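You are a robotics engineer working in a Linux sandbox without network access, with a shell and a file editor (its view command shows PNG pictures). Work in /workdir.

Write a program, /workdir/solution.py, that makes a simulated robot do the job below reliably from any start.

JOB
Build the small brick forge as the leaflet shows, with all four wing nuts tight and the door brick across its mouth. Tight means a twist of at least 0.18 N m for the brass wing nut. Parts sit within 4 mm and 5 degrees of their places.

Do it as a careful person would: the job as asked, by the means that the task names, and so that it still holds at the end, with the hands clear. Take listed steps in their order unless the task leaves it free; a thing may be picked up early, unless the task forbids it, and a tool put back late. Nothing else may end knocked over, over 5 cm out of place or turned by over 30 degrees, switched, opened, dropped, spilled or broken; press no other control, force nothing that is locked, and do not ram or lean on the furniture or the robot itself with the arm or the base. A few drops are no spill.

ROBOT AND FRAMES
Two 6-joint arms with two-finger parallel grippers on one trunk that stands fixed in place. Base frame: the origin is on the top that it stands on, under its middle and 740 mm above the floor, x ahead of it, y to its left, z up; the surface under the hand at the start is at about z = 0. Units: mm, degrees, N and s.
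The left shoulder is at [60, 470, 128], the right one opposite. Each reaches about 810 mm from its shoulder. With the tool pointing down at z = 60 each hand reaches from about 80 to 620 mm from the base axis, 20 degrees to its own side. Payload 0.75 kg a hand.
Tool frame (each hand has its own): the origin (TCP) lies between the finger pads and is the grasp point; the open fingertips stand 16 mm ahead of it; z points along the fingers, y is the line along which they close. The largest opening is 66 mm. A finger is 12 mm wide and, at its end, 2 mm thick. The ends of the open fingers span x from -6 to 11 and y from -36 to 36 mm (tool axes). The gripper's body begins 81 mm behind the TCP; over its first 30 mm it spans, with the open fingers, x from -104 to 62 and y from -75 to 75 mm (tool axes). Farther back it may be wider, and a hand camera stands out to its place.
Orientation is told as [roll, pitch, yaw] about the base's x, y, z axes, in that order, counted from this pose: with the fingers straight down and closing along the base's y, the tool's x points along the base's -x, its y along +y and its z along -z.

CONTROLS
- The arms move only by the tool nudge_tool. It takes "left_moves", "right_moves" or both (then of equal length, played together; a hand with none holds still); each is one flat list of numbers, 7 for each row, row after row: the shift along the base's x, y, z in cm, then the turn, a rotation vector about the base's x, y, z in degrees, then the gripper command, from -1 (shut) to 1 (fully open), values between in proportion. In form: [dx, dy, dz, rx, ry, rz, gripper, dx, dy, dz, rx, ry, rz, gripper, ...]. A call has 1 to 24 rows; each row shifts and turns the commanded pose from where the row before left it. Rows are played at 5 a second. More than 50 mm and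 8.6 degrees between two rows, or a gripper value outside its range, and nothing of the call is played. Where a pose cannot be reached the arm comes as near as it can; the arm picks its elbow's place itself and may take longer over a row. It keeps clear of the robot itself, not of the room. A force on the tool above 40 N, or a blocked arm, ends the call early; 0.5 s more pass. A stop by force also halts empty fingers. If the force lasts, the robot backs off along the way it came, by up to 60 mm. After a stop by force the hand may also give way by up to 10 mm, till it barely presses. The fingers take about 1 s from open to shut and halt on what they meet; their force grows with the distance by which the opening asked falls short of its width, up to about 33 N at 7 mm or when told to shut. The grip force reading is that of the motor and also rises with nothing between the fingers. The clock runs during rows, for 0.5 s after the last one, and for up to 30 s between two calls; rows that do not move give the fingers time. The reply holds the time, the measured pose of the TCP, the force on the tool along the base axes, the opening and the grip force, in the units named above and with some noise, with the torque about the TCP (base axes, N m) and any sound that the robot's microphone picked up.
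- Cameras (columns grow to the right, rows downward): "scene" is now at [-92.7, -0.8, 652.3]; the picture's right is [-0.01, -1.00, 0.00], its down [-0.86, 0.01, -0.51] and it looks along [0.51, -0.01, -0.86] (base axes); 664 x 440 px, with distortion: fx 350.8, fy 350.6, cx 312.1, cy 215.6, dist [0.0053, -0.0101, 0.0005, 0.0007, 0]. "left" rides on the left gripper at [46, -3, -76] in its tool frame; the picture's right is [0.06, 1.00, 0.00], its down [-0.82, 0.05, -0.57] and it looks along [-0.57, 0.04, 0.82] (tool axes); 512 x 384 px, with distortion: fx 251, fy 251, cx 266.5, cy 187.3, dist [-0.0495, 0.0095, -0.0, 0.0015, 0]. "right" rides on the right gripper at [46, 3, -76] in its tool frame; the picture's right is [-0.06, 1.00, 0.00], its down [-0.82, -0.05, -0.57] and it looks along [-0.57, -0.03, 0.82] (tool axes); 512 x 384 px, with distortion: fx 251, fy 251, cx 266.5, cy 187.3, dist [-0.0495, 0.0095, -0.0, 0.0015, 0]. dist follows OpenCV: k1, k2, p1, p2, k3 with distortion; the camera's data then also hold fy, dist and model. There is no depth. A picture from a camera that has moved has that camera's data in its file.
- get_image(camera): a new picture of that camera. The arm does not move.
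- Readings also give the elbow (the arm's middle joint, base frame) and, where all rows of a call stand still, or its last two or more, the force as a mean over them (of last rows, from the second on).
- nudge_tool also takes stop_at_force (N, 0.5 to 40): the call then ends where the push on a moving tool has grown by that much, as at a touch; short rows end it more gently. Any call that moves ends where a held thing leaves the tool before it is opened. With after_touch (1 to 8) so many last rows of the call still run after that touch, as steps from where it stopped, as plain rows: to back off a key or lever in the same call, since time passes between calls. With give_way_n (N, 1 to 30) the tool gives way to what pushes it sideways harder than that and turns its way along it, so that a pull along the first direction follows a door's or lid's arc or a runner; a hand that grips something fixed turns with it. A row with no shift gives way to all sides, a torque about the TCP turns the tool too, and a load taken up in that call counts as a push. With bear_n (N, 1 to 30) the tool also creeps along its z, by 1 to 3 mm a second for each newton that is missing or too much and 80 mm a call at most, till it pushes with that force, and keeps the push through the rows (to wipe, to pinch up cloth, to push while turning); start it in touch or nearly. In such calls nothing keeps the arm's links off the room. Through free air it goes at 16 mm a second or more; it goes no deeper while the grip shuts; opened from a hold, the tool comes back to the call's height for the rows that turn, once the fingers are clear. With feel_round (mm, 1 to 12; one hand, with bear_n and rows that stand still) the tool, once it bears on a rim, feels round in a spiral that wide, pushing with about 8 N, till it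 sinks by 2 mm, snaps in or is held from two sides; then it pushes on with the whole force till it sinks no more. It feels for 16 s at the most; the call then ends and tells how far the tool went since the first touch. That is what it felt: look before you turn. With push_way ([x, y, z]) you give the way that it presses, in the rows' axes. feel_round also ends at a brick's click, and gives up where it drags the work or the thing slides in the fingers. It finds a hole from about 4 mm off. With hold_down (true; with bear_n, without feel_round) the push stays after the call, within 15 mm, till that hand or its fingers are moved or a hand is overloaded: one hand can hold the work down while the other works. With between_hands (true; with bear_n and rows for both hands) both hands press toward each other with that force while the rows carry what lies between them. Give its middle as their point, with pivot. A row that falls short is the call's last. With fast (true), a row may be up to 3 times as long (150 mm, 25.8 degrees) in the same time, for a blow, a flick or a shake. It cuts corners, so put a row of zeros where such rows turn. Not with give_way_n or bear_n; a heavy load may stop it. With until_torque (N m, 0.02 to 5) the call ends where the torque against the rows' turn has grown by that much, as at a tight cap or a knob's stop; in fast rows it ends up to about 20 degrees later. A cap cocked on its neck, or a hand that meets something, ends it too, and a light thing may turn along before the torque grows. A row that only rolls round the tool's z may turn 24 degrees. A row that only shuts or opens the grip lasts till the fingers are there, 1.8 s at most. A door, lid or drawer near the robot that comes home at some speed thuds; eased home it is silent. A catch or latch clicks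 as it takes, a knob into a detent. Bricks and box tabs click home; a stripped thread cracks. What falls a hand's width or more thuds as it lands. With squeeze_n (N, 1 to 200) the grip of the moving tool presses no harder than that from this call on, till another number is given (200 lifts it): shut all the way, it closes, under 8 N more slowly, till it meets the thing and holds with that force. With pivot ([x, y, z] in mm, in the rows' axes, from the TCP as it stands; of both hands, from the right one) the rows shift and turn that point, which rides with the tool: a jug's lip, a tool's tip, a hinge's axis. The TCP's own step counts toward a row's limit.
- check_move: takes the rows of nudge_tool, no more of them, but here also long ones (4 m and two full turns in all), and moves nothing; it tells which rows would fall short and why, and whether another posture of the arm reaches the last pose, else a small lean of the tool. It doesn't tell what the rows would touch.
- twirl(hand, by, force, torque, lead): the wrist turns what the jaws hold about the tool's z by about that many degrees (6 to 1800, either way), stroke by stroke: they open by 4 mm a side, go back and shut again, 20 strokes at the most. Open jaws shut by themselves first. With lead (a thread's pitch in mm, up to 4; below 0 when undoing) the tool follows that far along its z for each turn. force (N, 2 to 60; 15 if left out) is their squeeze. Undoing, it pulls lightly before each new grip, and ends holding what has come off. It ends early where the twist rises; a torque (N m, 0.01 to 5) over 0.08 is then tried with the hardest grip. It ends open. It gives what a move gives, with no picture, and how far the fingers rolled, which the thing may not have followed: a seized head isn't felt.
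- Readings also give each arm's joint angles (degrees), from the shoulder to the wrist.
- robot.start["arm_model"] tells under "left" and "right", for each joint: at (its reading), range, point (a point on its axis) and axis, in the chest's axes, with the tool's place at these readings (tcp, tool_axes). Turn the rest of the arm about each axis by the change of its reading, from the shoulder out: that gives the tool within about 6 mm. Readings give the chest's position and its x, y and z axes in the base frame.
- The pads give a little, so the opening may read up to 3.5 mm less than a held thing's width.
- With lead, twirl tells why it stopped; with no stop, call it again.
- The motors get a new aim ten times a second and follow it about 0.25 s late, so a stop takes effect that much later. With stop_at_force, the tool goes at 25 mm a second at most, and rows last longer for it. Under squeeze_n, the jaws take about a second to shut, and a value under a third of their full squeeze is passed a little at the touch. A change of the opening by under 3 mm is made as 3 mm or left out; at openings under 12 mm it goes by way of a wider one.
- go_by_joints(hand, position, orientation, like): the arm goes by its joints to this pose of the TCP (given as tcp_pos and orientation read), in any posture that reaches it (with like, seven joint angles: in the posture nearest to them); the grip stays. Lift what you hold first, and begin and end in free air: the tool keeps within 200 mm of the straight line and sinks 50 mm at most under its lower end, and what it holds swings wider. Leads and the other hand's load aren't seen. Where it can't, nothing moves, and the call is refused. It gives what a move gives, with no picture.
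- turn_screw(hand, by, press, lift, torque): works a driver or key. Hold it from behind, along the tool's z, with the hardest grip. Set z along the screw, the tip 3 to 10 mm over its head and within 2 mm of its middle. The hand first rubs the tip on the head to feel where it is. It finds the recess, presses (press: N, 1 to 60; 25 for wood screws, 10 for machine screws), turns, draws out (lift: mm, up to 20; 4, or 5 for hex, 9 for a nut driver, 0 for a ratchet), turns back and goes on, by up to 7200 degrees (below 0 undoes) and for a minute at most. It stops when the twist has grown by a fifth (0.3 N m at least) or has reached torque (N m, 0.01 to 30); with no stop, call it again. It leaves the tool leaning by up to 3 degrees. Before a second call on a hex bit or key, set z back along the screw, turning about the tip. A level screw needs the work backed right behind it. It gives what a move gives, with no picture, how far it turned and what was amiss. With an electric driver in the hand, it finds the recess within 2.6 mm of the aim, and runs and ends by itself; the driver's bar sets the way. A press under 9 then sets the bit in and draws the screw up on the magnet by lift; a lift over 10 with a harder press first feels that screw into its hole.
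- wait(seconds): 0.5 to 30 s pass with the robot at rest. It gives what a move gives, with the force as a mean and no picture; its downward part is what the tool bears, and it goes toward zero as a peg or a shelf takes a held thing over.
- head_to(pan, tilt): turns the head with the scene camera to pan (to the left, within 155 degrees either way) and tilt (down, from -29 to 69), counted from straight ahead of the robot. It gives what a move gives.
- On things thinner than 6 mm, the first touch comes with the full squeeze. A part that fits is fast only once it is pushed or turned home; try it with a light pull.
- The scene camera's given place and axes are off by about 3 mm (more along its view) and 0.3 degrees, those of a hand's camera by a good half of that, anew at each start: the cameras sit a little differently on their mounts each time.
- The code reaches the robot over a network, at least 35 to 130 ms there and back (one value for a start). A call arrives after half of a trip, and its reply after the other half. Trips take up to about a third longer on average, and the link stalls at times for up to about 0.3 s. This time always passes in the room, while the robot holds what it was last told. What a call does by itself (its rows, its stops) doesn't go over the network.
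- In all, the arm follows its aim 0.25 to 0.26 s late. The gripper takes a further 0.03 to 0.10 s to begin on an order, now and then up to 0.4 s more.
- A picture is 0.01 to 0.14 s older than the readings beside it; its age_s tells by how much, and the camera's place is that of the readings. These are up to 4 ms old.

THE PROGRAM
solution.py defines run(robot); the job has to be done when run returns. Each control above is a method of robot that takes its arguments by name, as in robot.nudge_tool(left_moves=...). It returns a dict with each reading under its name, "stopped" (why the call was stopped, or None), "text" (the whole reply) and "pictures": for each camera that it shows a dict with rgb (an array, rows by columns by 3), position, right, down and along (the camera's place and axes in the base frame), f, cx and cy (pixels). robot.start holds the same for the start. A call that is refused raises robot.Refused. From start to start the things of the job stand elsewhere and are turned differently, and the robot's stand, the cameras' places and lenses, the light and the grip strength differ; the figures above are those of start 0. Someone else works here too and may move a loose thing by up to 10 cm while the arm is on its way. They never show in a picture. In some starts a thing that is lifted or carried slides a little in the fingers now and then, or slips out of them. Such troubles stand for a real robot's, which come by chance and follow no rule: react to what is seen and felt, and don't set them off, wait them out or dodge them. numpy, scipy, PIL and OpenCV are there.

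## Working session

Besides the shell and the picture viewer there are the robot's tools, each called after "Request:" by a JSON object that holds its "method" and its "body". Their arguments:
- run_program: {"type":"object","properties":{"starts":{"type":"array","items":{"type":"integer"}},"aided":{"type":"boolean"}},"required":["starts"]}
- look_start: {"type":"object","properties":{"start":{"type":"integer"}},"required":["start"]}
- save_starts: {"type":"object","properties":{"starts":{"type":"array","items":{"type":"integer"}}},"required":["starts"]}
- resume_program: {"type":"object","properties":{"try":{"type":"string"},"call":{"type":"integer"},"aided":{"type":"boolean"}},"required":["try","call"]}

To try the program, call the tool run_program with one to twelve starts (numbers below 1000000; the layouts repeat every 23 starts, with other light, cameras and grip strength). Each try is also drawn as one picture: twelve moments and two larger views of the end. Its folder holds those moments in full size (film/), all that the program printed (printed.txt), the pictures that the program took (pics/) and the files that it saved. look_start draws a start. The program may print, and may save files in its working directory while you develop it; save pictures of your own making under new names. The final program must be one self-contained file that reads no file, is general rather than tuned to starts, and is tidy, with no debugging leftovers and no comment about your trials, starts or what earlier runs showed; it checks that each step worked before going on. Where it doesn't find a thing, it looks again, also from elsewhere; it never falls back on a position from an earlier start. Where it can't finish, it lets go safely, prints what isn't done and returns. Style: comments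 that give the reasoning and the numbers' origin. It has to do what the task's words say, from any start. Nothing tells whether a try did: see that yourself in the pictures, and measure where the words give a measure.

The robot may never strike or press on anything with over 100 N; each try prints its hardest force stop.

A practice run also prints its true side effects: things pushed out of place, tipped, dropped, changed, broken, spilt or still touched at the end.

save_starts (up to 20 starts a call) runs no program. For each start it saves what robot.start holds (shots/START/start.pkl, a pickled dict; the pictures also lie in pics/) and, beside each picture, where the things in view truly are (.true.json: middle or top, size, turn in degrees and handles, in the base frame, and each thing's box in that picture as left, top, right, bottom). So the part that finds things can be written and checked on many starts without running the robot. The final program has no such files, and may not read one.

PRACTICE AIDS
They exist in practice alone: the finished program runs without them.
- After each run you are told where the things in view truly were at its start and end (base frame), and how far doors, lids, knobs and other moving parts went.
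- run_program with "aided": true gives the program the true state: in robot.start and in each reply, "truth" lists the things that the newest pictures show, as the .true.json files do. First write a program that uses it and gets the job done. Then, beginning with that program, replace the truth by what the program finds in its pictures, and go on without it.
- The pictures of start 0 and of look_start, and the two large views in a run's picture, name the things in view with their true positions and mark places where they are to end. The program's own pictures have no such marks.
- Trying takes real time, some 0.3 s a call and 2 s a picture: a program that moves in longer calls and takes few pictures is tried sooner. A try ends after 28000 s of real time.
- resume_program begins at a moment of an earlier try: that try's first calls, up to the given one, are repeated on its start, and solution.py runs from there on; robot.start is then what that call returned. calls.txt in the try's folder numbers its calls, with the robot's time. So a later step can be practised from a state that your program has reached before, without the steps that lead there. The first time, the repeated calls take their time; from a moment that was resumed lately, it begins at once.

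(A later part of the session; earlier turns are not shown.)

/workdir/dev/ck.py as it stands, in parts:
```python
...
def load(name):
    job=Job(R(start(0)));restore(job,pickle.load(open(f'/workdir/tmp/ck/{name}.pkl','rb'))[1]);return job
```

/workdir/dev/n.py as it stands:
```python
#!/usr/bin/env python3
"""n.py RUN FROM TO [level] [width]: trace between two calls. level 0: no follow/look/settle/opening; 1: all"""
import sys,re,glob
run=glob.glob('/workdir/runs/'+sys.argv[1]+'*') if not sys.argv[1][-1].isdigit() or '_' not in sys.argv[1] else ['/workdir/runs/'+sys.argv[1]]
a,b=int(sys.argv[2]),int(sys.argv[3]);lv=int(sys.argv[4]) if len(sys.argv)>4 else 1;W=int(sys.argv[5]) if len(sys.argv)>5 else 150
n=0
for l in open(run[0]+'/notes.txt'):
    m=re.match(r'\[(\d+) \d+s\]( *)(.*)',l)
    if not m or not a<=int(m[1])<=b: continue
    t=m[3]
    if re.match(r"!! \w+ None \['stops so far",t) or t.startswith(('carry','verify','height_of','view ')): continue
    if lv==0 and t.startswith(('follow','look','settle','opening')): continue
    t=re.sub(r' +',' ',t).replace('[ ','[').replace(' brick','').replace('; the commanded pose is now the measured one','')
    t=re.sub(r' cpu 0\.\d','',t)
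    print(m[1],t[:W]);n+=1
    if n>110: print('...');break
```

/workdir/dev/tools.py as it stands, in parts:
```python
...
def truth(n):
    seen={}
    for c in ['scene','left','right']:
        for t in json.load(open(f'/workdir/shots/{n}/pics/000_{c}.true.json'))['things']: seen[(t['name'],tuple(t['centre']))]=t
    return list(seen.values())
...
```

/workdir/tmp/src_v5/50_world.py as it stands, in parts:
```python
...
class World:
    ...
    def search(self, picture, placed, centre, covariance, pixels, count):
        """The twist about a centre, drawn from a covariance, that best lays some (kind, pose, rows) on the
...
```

View /workdir/tmp/a.png

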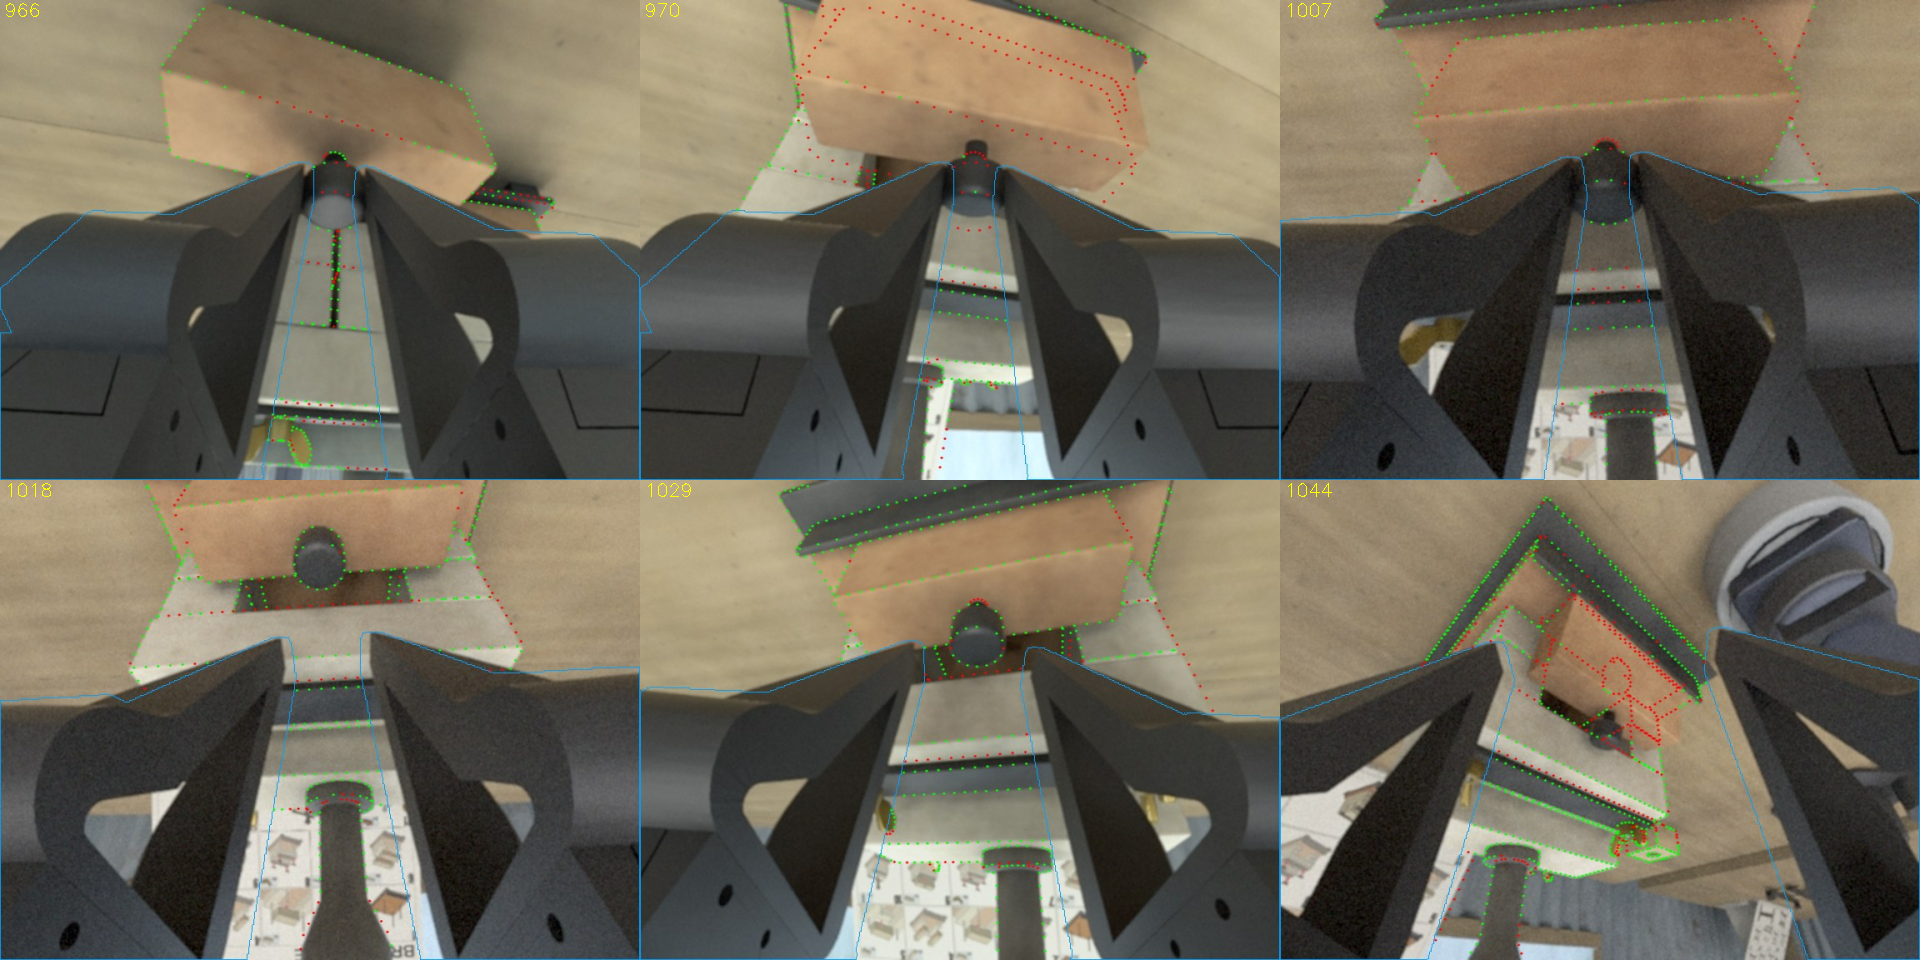

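```bash
cd /workdir; for d in runs/028_* runs/030_* runs/032_*; do grep -B3 -A0 "TROUBLE.*held thing left" $d/notes.txt | grep -v "!!" | grep -v TROUBLE | sed 's/  */ /g' | cut -c1-130 | sed "s|^|${d#runs/} |"; done
```

```text
028_start0 [225 387s] look left corr [-0. 0. -0.] 0.0 short *:1.00(0.5,0.7) cpu 0.2
028_start0 [225 387s] place Goal(<[278. -30.2 86.1] y92 t0> True) Stop(left <[278. -30.2 96.1] y92 t180> o45 d0)
028_start6 [170 294s] settle [-0.7 -1. -2.9 0.4 -0.1 0.1] -> [-0.22 0.97 2.7 1.01 -0.28 -0.13] 5 calls
028_start6 [171 295s] opening (0,) 35.3 29.5
028_start6 --
028_start6 [191 336s] settle [-0.7 3.2 -3.9 0.2 0.1 -0.1] -> [-0.01 1.25 -0.13 -0.67 -0.1 -0.12] 2 calls
028_start6 [192 337s] opening (0,) 35.3 30.0
032_start115 [210 364s] look left corr [0. 0. 0.] 0.0 short *:0.98(1.0,0.5) cpu 0.3
032_start115 [210 364s] place Goal(<[277.9 -32.6 86. ] y92 t0> True) Stop(left <[277.9 -32.6 96. ] y92 t180> o45 d0)
032_start115 --
032_start115 [1034 1843s] settle [ 2.5 0.5 -4.5 0.1 -0.1 0. ] -> [-1.4 0.02 0.77 0.18 -0.37 0.1 ] 2 calls
032_start115 [1035 1845s] opening (0,) 19.1 21.6
032_start124 [103 199s] look right corr [-0.1 0.1 0.3] 0.0 wall b:0.89 base:0.93 wall b*:1.00(0.8,0.5) cpu 0.4
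032_start124 [103 199s] place Goal(<[ 336.1 -146.9 54.1] y0 t0> True) Stop(right <[ 322.1 -146.9 62.1] y-180 t180> o45 d13)
032_start124 --
032_start124 [176 321s] look right corr [-0.1 -0.1 -0. ] 0.0 short *:0.90(0.3,0.6) cpu 0.3
032_start124 [176 321s] place Goal(<[394.1 -87.8 54. ] y90 t0> True) Stop(right <[394. -87.8 64. ] y90 t180> o45 d11)
032_start124 --
032_start124 [267 470s] look left corr [-0. 0. 0.] 0.0 wall b*:1.00(0.6,0.4) cpu 0.4
032_start124 [267 470s] place Goal(<[191.7 79.1 16. ] y174 t0> False) Stop(left <[208. 77.4 23.7] y-6 t163> o45 d0)
032_start124 --
032_start124 [283 496s] look left corr [-0. 0. 0.] 0.0 wall b*:1.00 cpu 0.3
032_start124 [283 496s] place Goal(<[156.6 80.4 16. ] y-2 t0> False) Stop(left <[140.3 80.9 23.7] y178 t163> o45 d0)
032_start124 --
032_start124 [320 564s] settle [-0.5 -0.5 -2.6 -0.1 -0.1 0.2] -> [-0.62 0.48 0.8 0.45 -0.06 0.18] 1 calls
032_start124 [321 565s] opening (0,) 35.1 32.8
032_start125 [158 274s] settle [-0.6 0.2 -2.5 0.2 0.2 0.2] -> [ 0.73 0.63 0.1 0.44 -0.45 0.15] 1 calls
032_start125 [159 276s] opening (0,) 35.3 23.0
032_start125 --
032_start125 [270 448s] look right corr [0. 0. 0.] 0.0 base:0.93 wall b:0.54 wall b:0.78 wall b:1.00 roof b*:1.00(0.5,0.1) cpu 0.4
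032_start125 [270 448s] place Goal(<[399. 7.9 118. ] y90 t0> True) Stop(right <[399.1 -13.8 125.9] y-90 t168> o59 d0)
```

```bash
cd /workdir; python3 dev/n.py 032_start131 118 250 9 200 | cut -c1-230
```

```text
118 follow 4 42 lag [-0.2 -0.3 -0.5] at [251.2 65.2 76.5] q3 40 F [-5.0, -15.7, -2.0] w 56.4
119 look right corr [-0.2 0.4 0.1] 0.1 base:0.72 wall b:0.58 wall b:0.83 roof b:0.90 short :0.93
120 follow 2 14 lag [-0.2 1.2 5.8] at [250.8 63.8 50.2] q3 46 F [2.2, 6.3, 2.5] w 56.4
121 settle [-0.2 1.2 5.8 0.1 -0. -0.1] -> [-0.26 0.69 1.19 0.09 -0.05 0.16] 1 calls
122 follow 3 10 contact lag [-0.5 -1.7 -0.8] at [251.1 66.8 28.8] q3 46 F [0.7, 2.0, 3.1] w 56.4
127 settle [-0.5 -1.7 -2.8 0.2 -0.3 -0.2] -> [-0.22 0.56 1.4 0.69 -0.44 0.05] 5 calls
128 opening (0,) 35.0 33.1
129 follow 3 14 lag [-0.8 0.8 3. ] at [251.7 63.6 51.6] q3 42 F [0.4, 2.3, -6.2] w 35.0
130 look right corr [0. -0. 0.1] 0.0 base:0.68 wall b:0.36 wall b:0.58 short *:1.00(0.5,0.5)
130 place Goal(<[391.5 -130.6 54. ] y91 t0> True) Stop(right <[391.5 -130.6 64. ] y91 t180> o45 d11)
131 follow 8 30 lag [4.2 -0. 1.1] at [387.4 -130.7 105.5] q3 80 F [1.1, 1.3, 2.4] w 35.0
132 look right corr [0.2 -0.2 -0.4] 0.1 burner:0.95 roof b:0.99 strap:0.98 base:0.78 strap:0.95 wall b:0.96 roof b:0.62 short *:0.96
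132 thread_in right . 31.999999999999993
133 follow 1 10 lag [-1.8 1. -0.9] at [393.6 -131.4 99.5] q3 80 F [-7.7, -6.0, -1.4] w 35.0
134 look right corr [0.1 -0.1 -0. ] 0.0 burner:0.87 roof b:0.98 strap:0.98 strap:0.93 base:0.81 wall b:1.00 short *:0.98
135 settle [-1.8 1.1 -0.9 0.1 0. -0. ] -> [-0.05 -0.62 -0.62 0.12 0.13 -0.13] 1 calls
136 follow 1 6 contact lag [-0. 0.3 1.4] at [391.2 -130.8 86.1] q3 80 F [-7.6, -7.2, -2.6] w 35.0
137 follow 1 9 contact lag [-0.8 -1.8 -3.6] at [392.4 -128.9 79.1] q3 81 F [5.8, 7.9, 0.1] w 35.0
138 look right corr [0. 0.1 -0.1] 0.0 roof b:0.97 burner:0.74 strap:0.94 base:0.87 wall b:1.00 strap:0.86 wall b:1.00 short *:0.85
140 settle [-0.8 -1.9 -3.3 0.2 0.1 0.1] -> [-0.29 -0.17 -0.52 0.48 0.12 -0.03] 2 calls
141 follow 1 9.0 contact lag [0.3 1.1 0.7] at [391.3 -131.9 71.9] q3 82 F [-2.7, -3.6, 0.1] w 35.0
142 opening (np.float64(45.0),) 45.2 0.1
143 follow 4 14 lag [-0.3 0.9 -1.8] at [391.4 -132.7 117.9] q3 77 F [1.3, 0.5, -5.1] w 45.2
143 check_place right short@[391.5 -130.6 54. ]/91 <[58. 0. 54.] y90 t0>
144 look right corr [-0.2 0.1 0.2] 0.1 burner:0.98 base:0.94 roof b:0.98 strap:0.97 wall b:0.84 strap:0.92 wall b:0.97 roof b:0.86 short :0.77(3.9,0.6)
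146 follow 5 42 lag [0.9 1.8 2. ] at [467.2 -210.7 176.9] q3 59 F [13.5, 5.0, 1.8] w 66.0
147 look right corr [0.8 -0.4 0.5] 0.2 base:0.73 wall b:0.97 wall b:0.94 wall b:0.94 wall b:0.84 roof b:0.90 door b:0.78 short :0.46(0.2,1.2)
147 TROUBLE the short sits 3.5 mm and 1.2 degrees off
147 recover
150 look scene base:0.98 wall b:1.00 roof b:0.97 wall b:0.99 burner:0.90 roof b:0.98 wall b:0.97 wall b:0.72 strap:0.94 door b:0.96 strap:1.00 burner:0.91 short :0.96 short :0.98
150 put_aside short@[388.1 -131.1 54.1]/91
150 route None cpu 2.1
150 route None cpu 1.9
150 TROUBLE no way to bring the short to its place
150 recover
153 look scene base:0.97 wall b:1.00 roof b:0.95 wall b:1.00 burner:0.90 roof b:0.98 wall b:0.97 wall b:0.73 strap:0.94 door b:0.96 strap:1.00 burner:0.91 short :0.96 short :0.98
153 put_aside short@[388.2 -131.1 54.2]/91
153 route None cpu 2.5
153 route None cpu 1.3
153 TROUBLE no way to bring the short to its place
153 recover
156 look scene base:0.98 wall b:1.00 roof b:0.95 wall b:1.00 burner:0.89 roof b:0.98 wall b:0.99 wall b:0.73 strap:0.94 door b:0.97 strap:0.98 burner:0.93 short :0.96 short :0.96
156 put_aside short@[388.3 -131.1 54.2]/91
156 route None cpu 2.8
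156 route None cpu 1.6
156 TROUBLE no way to bring the short to its place
156 recover
159 look scene base:0.97 wall b:1.00 roof b:0.96 wall b:1.00 burner:0.90 roof b:0.98 wall b:0.97 wall b:0.73 strap:0.99 door b:0.97 strap:1.00 burner:0.95 short :0.96 short :0.96
159 put_aside short@[388.3 -131.1 54.2]/91
159 route [7.897357184723583,Stop(left <[424.1 433.7 26. ] y166 t180> o56 d0),Goal(<[302.4 74.6 16. ] y33 t0> False),Stop(left <[302.4 74.6 26. ] y33 t180> o45 d0)] cpu 5.2
159 pick short@[424.1 433.7 16. ]/166 Stop(left <[424.1 433.7 26. ] y166 t180> o56 d0)
160 follow 1 42 lag [-1.6 1.5 -1.4] at [231.6 -541.5 271.4] q3 113 F [5.6, -1.1, 3.7] w 66.0
161 follow 1 42 lag [-1.7 0.3 1.1] at [425.8 433.4 74.9] q3 111 F [-5.9, -0.4, 0.5] w 56.1
162 look left corr [0.1 0.2 0.2] 0.0 short :0.97
163 follow 2 14 lag [1.4 -0.5 -0.9] at [422.5 433.8 56.9] q3 113 F [0.7, -0.3, 3.6] w 56.1
163 settle [1.4 -0.5 -0.9 0.2 -0.3 -0.4] -> [1.36 -0.49 -0.91 0.23 -0.34 -0.42] 0 calls
164 follow 3 10 contact lag [-0.1 -1.1 -0.2] at [424. 434.5 28.1] q3 115 F [0.4, -0.1, 3.1] w 56.1
165 settle [-0.1 -1.2 -2.2 -0.2 -0.4 -0.1] -> [-0.26 -0.95 0.03 -0.02 0.02 0.04] 1 calls
166 opening (0,) 35.0 33.1
167 follow 3 14 lag [0. -0.9 -1.7] at [424. 435. 57.7] q3 113 F [1.0, -0.2, -7.0] w 35.0
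168 look left corr [0. -0. -0.] 0.0 short *:0.98(0.7,0.6)
168 place Goal(<[302.4 74.6 16. ] y33 t0> False) Stop(left <[302.4 74.6 26. ] y33 t180> o45 d0)
170 follow 8 30 lag [-2. -0.6 3.1] at [304.8 75.6 43.2] q3 87 F [0.7, -1.2, 2.4] w 35.0
171 follow 2 9 lag [2.2 -0.6 0.5] at [300.6 75.5 27.9] q3 89 F [0.1, 0.3, 2.0] w 35.0
172 follow 1 9.0 contact lag [0.3 0.7 -1.7] at [300. 75.3 27. ] q3 89 F [-1.2, 0.8, 1.1] w 35.0
173 opening (np.float64(45.0),) 44.9 0.1
174 follow 4 14 lag [0.5 -0.1 -1.9] at [299.8 75.7 73.7] q3 85 F [-0.2, -1.8, -5.2] w 44.9
175 look scene base:0.97 wall b:1.00 roof b:0.95 wall b:1.00 burner:0.89 roof b:0.98 wall b:0.99 wall b:0.73 strap:0.97 strap:0.98 short :0.96 burner:0.89 short :1.00(1.9,0.5)
175 put_aside short@[388.5 -131.3 54.2]/91
175 route [5.190038048978346,Stop(right <[300. 75.2 30.9] y32 t172> o56 d0),Goal(<[391.6 -130.8 54. ] y91 t0> True),Stop(right <[391.6 -131.9 69. ] y91 t172> o45 d7)] cpu 2.5
175 pick short@[300.9 75.8 16. ]/32 Stop(right <[300. 75.2 30.9] y32 t172> o56 d0)
176 follow 1 42 lag [1. 2.1 -1.7] at [229. 537.9 271.7] q3 113 F [4.2, 1.1, 2.3] w 44.9
178 follow 5 42 lag [-0.6 -2.7 2.8] at [300.6 77.9 78.1] q3 36 F [-5.1, -15.1, -2.0] w 56.1
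179 look right corr [-0.8 0.1 -0.1] 0.1 wall b:0.94 base:0.72 short :1.00(1.5,0.8)
180 follow 2 14 lag [0.3 2.1 -0.4] at [298.2 73.3 61.3] q3 42 F [8.3, 21.1, 0.7] w 56.1
181 settle [0.3 2.1 -0.4 0.3 0.2 -0.1] -> [0.11 0.86 -0.79 -0. 0.23 -0.12] 1 calls
182 follow 3 10 contact lag [2.1 0.1 -1.5] at [296.4 75.2 34.5] q3 46 F [0.8, 2.2, 3.5] w 56.1
187 settle [2.1 0.1 -3.5 -0.3 0.1 -0.1] -> [-0.16 0.55 -1.57 -0.51 0.05 0.14] 5 calls
188 opening (0,) 35.0 33.1
189 follow 3 14 lag [0.8 1.6 2. ] at [297.1 74. 61.1] q3 44 F [0.5, 2.8, -6.0] w 35.0
190 look right corr [0. 0.2 0. ] 0.0 wall b:0.81 base:0.53 short *:0.97(0.8,0.7)
190 place Goal(<[391.7 -130.8 54. ] y91 t0> True) Stop(right <[391.6 -131.9 69. ] y91 t172> o45 d7)
193 follow 9 30 lag [-1.7 -3.8 -2.8] at [393.4 -128.4 118. ] q3 83 F [0.4, 0.9, 3.2] w 35.0
194 look right corr [0.1 -0.3 -0.5] 0.1 base:0.87 roof b:0.96 wall b:0.77 burner:0.97 strap:1.00 short *:0.97(0.2,0.9)
194 thread_in right . 31.999999999999993
195 follow 1 10 lag [1. 2.7 -1. ] at [390.9 -134.3 108.1] q3 86 F [8.8, 7.3, -0.8] w 35.0
196 look right corr [0.1 0.1 -0. ] 0.0 wall b:0.91 roof b:0.96 base:0.78 burner:0.89 strap:0.81 short *:0.88(0.4,0.5)
197 settle [0.8 2.5 -1.1 0.6 0.1 0.4] -> [0.32 0.57 -1.13 0.05 0.23 -0.06] 1 calls
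198 follow 1 6 contact lag [-0.4 -1.8 -6.8] at [391.4 -131.3 102.8] q3 86 F [-3.4, -3.4, 7.8] w 35.0
199 look right corr [-0. -0. 0.1] 0.0 roof b:0.97 base:0.90 wall b:1.00 burner:0.75 wall b:1.00 short *:0.91
200 follow 1 6 contact lag [-0.3 0.1 -0.3] at [391.9 -131.2 108.2] q3 86 F [7.7, 6.3, -2.5] w 35.0
201 follow 1 10 lag [0.2 -1.3 0.1] at [391.7 -130.5 106.9] q3 85 F [-7.6, -6.2, -1.8] w 35.0
202 look right corr [0. -0.1 -0. ] 0.0 roof b:0.96 wall b:0.96 burner:0.92 base:0.84 short *:0.91
203 settle [0. -1.3 0.2 -0.3 0.3 -0. ] -> [0.19 0.34 0. -0.12 0.07 0.04] 1 calls
204 follow 1 6 contact lag [-0.8 0.2 -6.6] at [392.1 -132.9 102.8] q3 85 F [-6.0, -6.9, 5.6] w 35.0
205 look right corr [0. 0.1 0. ] 0.0 roof b:0.97 wall b:0.94 base:0.85 burner:0.95 wall b:1.00 short *:0.94
206 follow 1 6 contact lag [-0.3 -0.2 0.2] at [392.6 -132.3 107.6] q3 85 F [7.1, 6.8, -2.6] w 35.0
207 follow 1 10 lag [-1. 0.1 0.1] at [393. -132.1 106.8] q3 85 F [-1.5, -2.6, 0.1] w 35.0
208 look right corr [0. -0. -0.] 0.0 roof b:0.97 wall b:0.94 burner:0.89 base:0.86 strap:0.87 short *:0.91
209 settle [-1.1 0.3 0.2 -0.1 0.1 -0.1] -> [-0.76 0.12 0.33 -0.06 0.14 -0.12] 1 calls
210 follow 1 6 contact lag [0.4 -0.4 -6.5] at [391.8 -132.1 102.6] q3 85 F [-4.3, -3.9, 8.2] w 35.0
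211 look right corr [-0. -0. 0.1] 0.0 roof b:0.99 wall b:0.98 base:0.77 burner:0.81 wall b:1.00 short *:0.94
212 follow 1 6 contact lag [0.1 -0.2 2.1] at [391.9 -131.7 105.6] q3 85 F [4.6, 4.3, -3.8] w 35.0
213 follow 1 10 lag [0.5 0.1 1.7] at [391.5 -132. 105.2] q3 85 F [9.0, 7.0, -1.3] w 35.0
214 look right corr [0. 0. 0.] 0.0 roof b:0.99 wall b:0.96 base:0.83 burner:0.89 short *:0.94
215 settle [0.5 0.1 1.8 -0. -0.1 0.2] -> [-0.26 -0.06 -0.38 0.06 0.13 -0.23] 1 calls
216 follow 1 6 contact lag [-0.7 -0. -7.1] at [392.4 -132.3 103.2] q3 85 F [-3.7, -3.4, 4.4] w 35.0
217 look right corr [-0.1 0. -0. ] 0.0 roof b:0.97 wall b:0.96 base:0.77 burner:0.86 strap:0.86 wall b:1.00 short *:0.94
218 follow 1 6 contact lag [0.6 -0.1 -3. ] at [391.9 -131.9 111.1] q3 85 F [7.6, 6.5, -2.3] w 35.0
219 follow 1 10 lag [0.7 -0.6 -2.1] at [391.4 -131.4 109.1] q3 85 F [-0.3, 0.4, 2.4] w 35.0
220 look right corr [0. -0.1 -0. ] 0.0 roof b:0.96 wall b:1.00 base:0.79 burner:0.92 strap:0.94 short *:0.94
...
```

```bash
cd /workdir; cat dev/tb.py; cat > dev/tr.py <<'P'
#!/usr/bin/env python3
"""tr.py RUN name FROM TO : truth of things in the forge's frame"""
import sys,pickle,numpy as np
run,name,a,b=sys.argv[1],sys.argv[2],int(sys.argv[3]),int(sys.argv[4])
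f=open(f'/workdir/runs/{run}/pics.pkl','rb');base=None;last=None
while True:
    try: c,cam,_,truth,_=pickle.load(f)
    except EOFError: break
    for t in truth or []:
        if 'base' in t['name']: base=t
    if a<=c<=b:
        y=np.radians(base['yaw']+90);R=np.array([[np.cos(y),-np.sin(y)],[np.sin(y),np.cos(y)]]);o=np.array(base['centre'][:2])+R[:,0]*22
        out=[(tuple(np.round(np.r_[(np.array(t['centre'][:2])-o)@R,t['centre'][2]],1).tolist()),round(t['yaw']-base['yaw'],1)) for t in truth if name in t['name'] and (len(sys.argv)>5 or np.linalg.norm(np.array(t['centre'][:2])-o)<150)]
        if out!=last: print(c,cam,out)
        last=out
P
python3 dev/tr.py 032_start131 short 130 260; python3 dev/tr.py 032_start115 door 960 1050; python3 - <<'P'
import pickle
f=open('/workdir/runs/032_start131/pics.pkl','rb');c,cam,_,truth,_=pickle.load(f);print(truth[0],truth[5])
P
```

```text
#!/usr/bin/env python3
"""tb.py RUN... : calls at which the base truly moved"""
import sys,pickle,glob
for run in sys.argv[1:]:
    f=open(run+'/pics.pkl','rb');last=None;out=[];pc=0
    while True:
        try: c,cam,_,tr,_=pickle.load(f)
        except EOFError: break
        for t in tr or []:
            if t['name']=='forge base':
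                v=(*t['centre'][:2],t['yaw'])
                if last and max(abs(a-b) for a,b in zip(v,last))>1.01: out.append((pc,c,tuple(a-b for a,b in zip(v,last))))
                if not last or max(abs(a-b) for a,b in zip(v,last))>1.01: last=v
                pc=c
    print(run,out)
130 right []
132 right [((54.0, -0.3, 97.0), 0.0)]
134 right [((60.0, -1.4, 91.0), 0.0)]
138 right [((58.0, 1.6, 71.0), 0.0)]
144 right [((54.0, -1.3, 54.0), -1.0)]
194 right [((54.0, -1.3, 54.0), -1.0), ((59.1, 2.6, 101.0), 180.0)]
196 right [((54.0, -1.3, 54.0), -1.0), ((57.0, -2.4, 91.0), 179.0)]
199 right [((54.0, -1.3, 54.0), -1.0), ((57.0, 0.6, 86.0), 180.0)]
202 right [((54.0, -1.3, 54.0), -1.0), ((58.0, 0.6, 90.0), 180.0)]
205 right [((54.0, -1.3, 54.0), -1.0), ((58.0, -1.4, 86.0), 180.0)]
208 right [((54.0, -1.3, 54.0), -1.0), ((59.0, -0.4, 90.0), 180.0)]
211 right [((54.0, -1.3, 54.0), -1.0), ((57.0, -0.4, 86.0), 180.0)]
214 right [((54.0, -1.3, 54.0), -1.0), ((57.0, -0.4, 88.0), 180.0)]
217 right [((54.0, -1.3, 54.0), -1.0), ((58.0, -0.4, 86.0), 180.0)]
220 right [((54.0, -1.3, 54.0), -1.0), ((57.0, 0.6, 92.0), 180.0)]
223 right [((54.0, -1.3, 54.0), -1.0), ((58.0, 0.6, 86.0), 180.0)]
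226 right [((54.0, -1.3, 54.0), -1.0), ((57.0, -1.4, 90.0), 180.0)]
231 right [((54.0, -0.3, 54.0), -1.0), ((58.0, 1.6, 86.0), 180.0)]
234 right [((54.0, -0.3, 54.0), -1.0), ((58.1, 2.6, 89.0), 180.0)]
238 right [((55.0, -0.3, 54.0), -1.0), ((58.0, 0.6, 86.0), 180.0)]
241 right [((55.0, -0.3, 54.0), -1.0), ((60.0, 0.6, 92.0), 180.0)]
245 right [((55.0, -0.3, 54.0), -1.0), ((57.0, 0.6, 86.0), 180.0)]
252 right [((55.0, -0.3, 54.0), -1.0), ((56.0, -1.4, 97.0), 0.0)]
254 right [((55.0, -0.3, 54.0), -1.0), ((58.0, 0.6, 92.0), 0.0)]
259 right [((55.0, -0.3, 54.0), -1.0), ((58.0, -0.4, 86.0), 0.0)]
966 left []
970 left [((-122.0, 2.2, 97.0), 184.0)]
974 left [((-122.1, 0.2, 98.0), 184.0)]
983 scene []
1005 right [((-114.0, 1.8, 104.0), -1.0)]
1007 right [((-95.0, 1.8, 87.0), -1.0)]
1012 right [((-95.0, 2.8, 75.0), -1.0)]
1018 right [((-100.0, 2.1, 75.0), -1.0)]
1040 scene [((-95.0, 2.8, 79.0), 0.0)]
{'name': 'forge base', 'centre': [304.0, -133.0, 74.0], 'size': [190.0, 227.0, 148.0], 'yaw': -89.0, 'tilt': 0, 'foot_top_z': [0.0, 148.0]} {'name': 'short brick', 'centre': [506.0, 297.0, 16.0], 'size': [78.0, 36.0, 32.0], 'yaw': 73.0, 'tilt': 0, 'foot_top_z': [0.0, 32.0]}
```

```bash
cd /workdir; for d in runs/028_* runs/030_* runs/032_*; do awk -v d=${d#runs/} '/ pick /{p=$0} / place /{q=$0} /TROUBLE.*held thing left/{f=1; print d, substr(p,1,70); print "      ", substr(q,1,70); print "      ", substr($0,1,70)} f&&/ inspect |found/{print "      ", substr($0,1,110); if(/found/)f=0}' $d/notes.txt | sed 's/   */ /g'; done; sed -i "s/round(t\['yaw'\]-base\['yaw'\],1))/round(t['yaw']-base['yaw'],1),t.get('tilt'))/" dev/tr.py; python3 dev/tr.py 032_start115 door 960 1050
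```

```text
028_start0 [213 366s] pick short brick@[529.7 228.3 16. ]/-132 Stop(left <[5
 [225 387s] place Goal(<[278. -30.2 86.1] y92 t0> True) Stop(left
 [226 389s] TROUBLE the left arm was stopped: stopped in row 7 (l
 [230 393s] inspect short brick@[510.8 189.8 16. ]/-148
 [232 396s] found [('short brick@[558.2 191.9 18. ]/53', 0.92)] cpu 0.6
028_start6 [159 272s] pick wall brick@[170.5 103.2 16. ]/-168 Stop(right <[1
 [153 262s] place Goal(<[169.9 102.8 16. ] y-168 t0> False) Stop(l
 [172 297s] TROUBLE the right arm was stopped: stopped in row 5 (
 [177 302s] inspect wall brick@[170.7 102.4 16. ]/-168
 [181 315s] found [('wall brick@[169.8 95.9 16. ]/14', 0.95)] cpu 0.7
028_start6 [182 315s] pick wall brick@[169.8 95.9 16. ]/14 Stop(right <[156
 [153 262s] place Goal(<[169.9 102.8 16. ] y-168 t0> False) Stop(l
 [193 340s] TROUBLE the right arm was stopped: stopped in row 5 (
 [197 343s] inspect wall brick@[170.5 97.5 16. ]/14
 [201 356s] found [('wall brick@[167.9 96.5 16. ]/-166', 0.97)] cpu 0.7
032_start115 [198 343s] pick short brick@[528.2 225.2 16. ]/-132 Stop(left <[5
 [210 364s] place Goal(<[277.9 -32.6 86. ] y92 t0> True) Stop(left
 [211 367s] TROUBLE the left arm was stopped: stopped in row 6 (l
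 [215 371s] inspect short brick@[518.3 206.4 16. ]/-139
 [217 375s] found [('short brick@[513.9 218.2 16. ]/65', 0.99)] cpu 0.7
032_start115 [1023 1816s] pick door brick@[121.5 -37.8 37.9]/93 Stop(left <[11
 [1002 1787s] place Goal(<[124.8 -38.8 37.9] y92 t0> True) Stop(ri
 [1036 1847s] TROUBLE the left arm was stopped: stopped in row 7 
 [1040 1852s] inspect door brick@[120.7 -38.9 0. ]/92
032_start124 [92 177s] pick wall brick@[143.7 -11.5 16. ]/91 Stop(right <[143.
 [103 199s] place Goal(<[ 336.1 -146.9 54.1] y0 t0> True) Stop(ri
 [104 202s] TROUBLE the right arm was stopped: stopped in row 7 (
 [108 206s] inspect wall brick@[177.5 -19.8 16. ]/78
 [110 208s] found [('wall brick@[170.1 -71.7 18. ]/-97', 0.92)] cpu 1.2
032_start124 [161 298s] pick short brick@[ 503.4 -121. 16. ]/-166 Stop(right
 [176 321s] place Goal(<[394.1 -87.8 54. ] y90 t0> True) Stop(righ
 [177 324s] TROUBLE the right arm was stopped: stopped in row 7 (
 [181 328s] inspect short brick@[ 484.2 -112.5 16. ]/176
 [183 329s] found [('short brick@[488.7 -45. 18. ]/15', 0.82)] cpu 0.7
032_start124 [258 452s] pick wall brick@[609.1 192.1 16. ]/7 Stop(left <[592.9
 [267 470s] place Goal(<[191.7 79.1 16. ] y174 t0> False) Stop(le
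 [268 473s] TROUBLE the left arm was stopped: stopped in row 4 (l
 [272 476s] inspect wall brick@[603.5 190.7 16. ]/3
 [274 481s] found [('wall brick@[603.2 190.2 16. ]/9', 0.99)] cpu 0.8
032_start124 [275 481s] pick wall brick@[603.2 190.3 16. ]/9 Stop(left <[587.1
 [283 496s] place Goal(<[156.6 80.4 16. ] y-2 t0> False) Stop(lef
 [285 505s] TROUBLE the left arm was stopped: stopped in row 8 (l
 [289 509s] inspect wall brick@[156.9 78.8 16. ]/-1
 [291 513s] found [('wall brick@[156.7 78.9 16. ]/-1', 0.97)] cpu 1.0
032_start124 [315 554s] pick short brick@[ 78.7 -139.9 16. ]/-23 Stop(right 
 [301 534s] place Goal(<[ 336.1 -146.9 86.1] y0 t0> True) Stop(ri
 [322 567s] TROUBLE the right arm was stopped: stopped in row 5 (
 [326 571s] inspect short brick@[ 79.7 -138.3 16. ]/-23
 [328 574s] found [('short brick@[ 78. -138.4 16. ]/-21', 0.94)] cpu 0.6
032_start125 [153 264s] pick wall brick@[236.4 451.4 16. ]/68 Stop(left <[243.
 [129 232s] place Goal(<[347.9 66.6 85.9] y0 t0> True) Stop(left 
 [160 278s] TROUBLE the left arm was stopped: stopped in row 5 (l
 [165 283s] inspect wall brick@[236.3 451.1 16. ]/68
 [167 287s] found [('wall brick@[237.4 454.3 16. ]/69', 0.98)] cpu 1.3
032_start125 [260 429s] pick roof brick@[ 247.8 -205.1 16. ]/87 Stop(right <[
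 [270 448s] place Goal(<[399. 7.9 118. ] y90 t0> True) Stop(righ
 [271 452s] TROUBLE the right arm was stopped: stopped in row 6 (
 [275 455s] inspect roof brick@[ 246.1 -204.8 16. ]/87
 [277 458s] found [('roof brick@[ 250.6 -218.9 16. ]/95', 0.98)] cpu 0.8
966 left []
970 left [((-122.0, 2.2, 97.0), 184.0, 14)]
974 left [((-122.1, 0.2, 98.0), 184.0, 14)]
983 scene []
1005 right [((-114.0, 1.8, 104.0), -1.0, 0)]
1007 right [((-95.0, 1.8, 87.0), -1.0, 1)]
1012 right [((-95.0, 2.8, 75.0), -1.0, 0)]
1018 right [((-100.0, 2.1, 75.0), -1.0, 0)]
1040 scene [((-95.0, 2.8, 79.0), 0.0, 12)]
```

```bash
cd /workdir; cat > dev/rel.py <<'P'
#!/usr/bin/env python3
"""offsets of free parts just before and after release"""
import sys,pickle,numpy as np,re,glob
for run in sys.argv[1:]:
    pics={};f=open(run+'/pics.pkl','rb');base=None
    while True:
        try: c,cam,_,truth,_=pickle.load(f)
        except EOFError: break
        for t in truth or []:
            if 'base' in t['name']: base=t
        pics[c]=(truth or [],base)
    out=[]
    for l in open(run+'/notes.txt'):
        if ' place Goal' in l: d=re.search(r' d(\d+)\)',l).group(1)
        m=re.match(r'\[(\d+) .*check_place \w+ (short|door|burner brick)',l)
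        if not m: continue
        c=int(m.group(1));name=m.group(2);goal=np.array([float(v) for v in re.search(r'<\[(.*?)\]',l).group(1).split()]);goal[2]+=37*(name=='door')
        def off(k):
            truth,base=pics[k]
            y=np.radians(base['yaw']+90);R=np.array([[np.cos(y),-np.sin(y)],[np.sin(y),np.cos(y)]]);o=np.array(base['centre'][:2])+R[:,0]*22
            c=[np.r_[(np.array(t['centre'][:2])-o)@R,t['centre'][2]]-goal for t in truth if t['name'].startswith(name)]
            c=[v for v in c if np.linalg.norm(v)<25]
            return ','.join('%.0f'%v for v in c[0]) if c else '?'
        out.append(f"{name[:2]} d{d} {off(max(k for k in pics if k<=c))}>{off(min(k for k in pics if k>c))}")
    print(run[5:],' | '.join(out))
P
python3 dev/rel.py runs/028_* runs/030_* runs/032_*
```

```text
028_start0 sh d0 0,0,0>-1,0,0 | sh d0 -1,1,4>-1,2,0
028_start1 sh d0 0,0,3>0,0,0 | sh d0 -1,-2,4>0,-2,0 | bu d0 -1,1,1>0,0,0 | do d0 1,1,0>0,0,0
028_start14 sh d0 -1,0,2>-1,0,0 | sh d0 0,1,3>0,1,0
028_start4 sh d0 -1,1,2>-1,1,0 | sh d0 -1,-1,5>1,-2,0 | bu d0 -1,-0,1>-1,-0,0 | do d0 -0,-1,1>2,-1,0
028_start5 sh d0 -1,-1,3>-1,-1,0 | sh d0 -2,-0,2>-2,1,0 | bu d0 -0,-1,0>-1,-0,0 | do d0 -1,-2,0>-1,-2,0
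028_start6 sh d0 -0,-2,3>0,-1,0 | sh d0 -1,1,2>-1,1,0 | bu d0 0,0,1>0,0,0 | do d0 -1,1,0>-3,-0,0
028_start8 sh d0 0,-1,8>-2,1,0 | sh d0 0,2,3>0,2,0 | bu d0 1,0,0>2,0,0 | do d0 1,-2,0>1,1,0
028_start9 sh d11 0,0,8>0,0,0
030_start15 sh d15 1,-1,10>-1,-0,0 | sh d0 -2,-0,5>0,-0,0 | bu d0 0,-1,0>0,-1,0 | do d0 -1,0,1>-1,0,0
030_start2 sh d11 1,-1,9>1,1,0 | sh d0 0,-0,2>0,-0,0 | bu d0 0,0,3>-1,-1,0
030_start39 sh d11 -1,-1,10>-1,-1,0 | sh d0 0,-0,2>0,-0,0
030_start40 sh d11 -1,2,17>-3,0,0 | sh d0 -1,-2,3>-1,-2,0 | bu d0 0,-1,0>0,-1,0
030_start43 sh d11 -1,0,10>-1,-1,0 | sh d0 -1,0,2>0,0,0
030_start45 sh d11 1,0,16>-1,-1,0 | sh d9 -1,-2,4>-0,-3,0 | bu d0 -0,-2,0>-2,-2,0 | do d0 -0,1,3>1,1,0
032_start115 sh d11 0,-1,7>-2,-1,0 | sh d0 -1,-1,0>-1,-2,0 | bu d0 0,4,1>0,2,0 | do d0 0,3,0>-5,2,0
032_start117 sh d11 0,-0,11>-1,-0,0 | sh d0 0,-2,3>1,-2,0 | bu d0 -1,-1,0>0,0,0 | do d0 2,0,0>1,-0,0
032_start122 sh d11 0,1,9>-1,1,0 | sh d0 -1,-0,0>-1,-0,0 | bu d0 0,1,0>-0,-0,0 | do d0 1,-1,0>1,-1,0
032_start124 sh d11 ?>? | sh d0 -1,0,3>-1,0,0 | bu d0 0,0,0>0,1,0 | do d0 -2,1,0>-1,0,0
032_start125 sh d11 -1,-1,10>-1,-1,0 | sh d0 1,-1,0>0,0,0 | bu d0 1,0,0>-1,-1,0 | do d0 0,0,0>0,-1,0
032_start127 sh d11 -2,1,7>-2,0,0 | sh d0 0,1,2>-1,0,0 | bu d0 -2,-1,0>-2,-1,0 | do d0 1,-1,2>-0,0,0
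032_start129 sh d11 0,1,9>-2,1,0 | sh d0 1,1,0>0,0,0 | bu d0 -1,-0,0>-1,-0,0 | do d0 -0,2,1>-1,1,0
032_start131 sh d11 0,2,17>-4,-1,0
032_start132 sh d11 0,0,12>0,-1,0 | sh d0 -2,0,2>-1,0,0 | bu d0 0,-2,0>1,0,0 | do d0 1,-1,0>1,-1,0
032_start133 sh d11 -1,-1,13>-2,-1,0 | sh d0 -1,0,3>0,1,0 | bu d0 0,-1,0>0,-1,0 | do d0 -0,2,2>-0,0,0
032_start135 sh d11 -1,-1,13>-2,-1,0 | sh d0 1,0,6>0,0,0 | bu d0 1,0,0>1,0,0 | do d0 0,-1,0>0,-1,0
032_start136 sh d11 -0,1,13>-2,-0,0 | sh d0 -3,-1,1>-1,-0,0 | bu d0 0,1,2>-1,-1,0 | do d0 1,-0,0>-0,1,0
```

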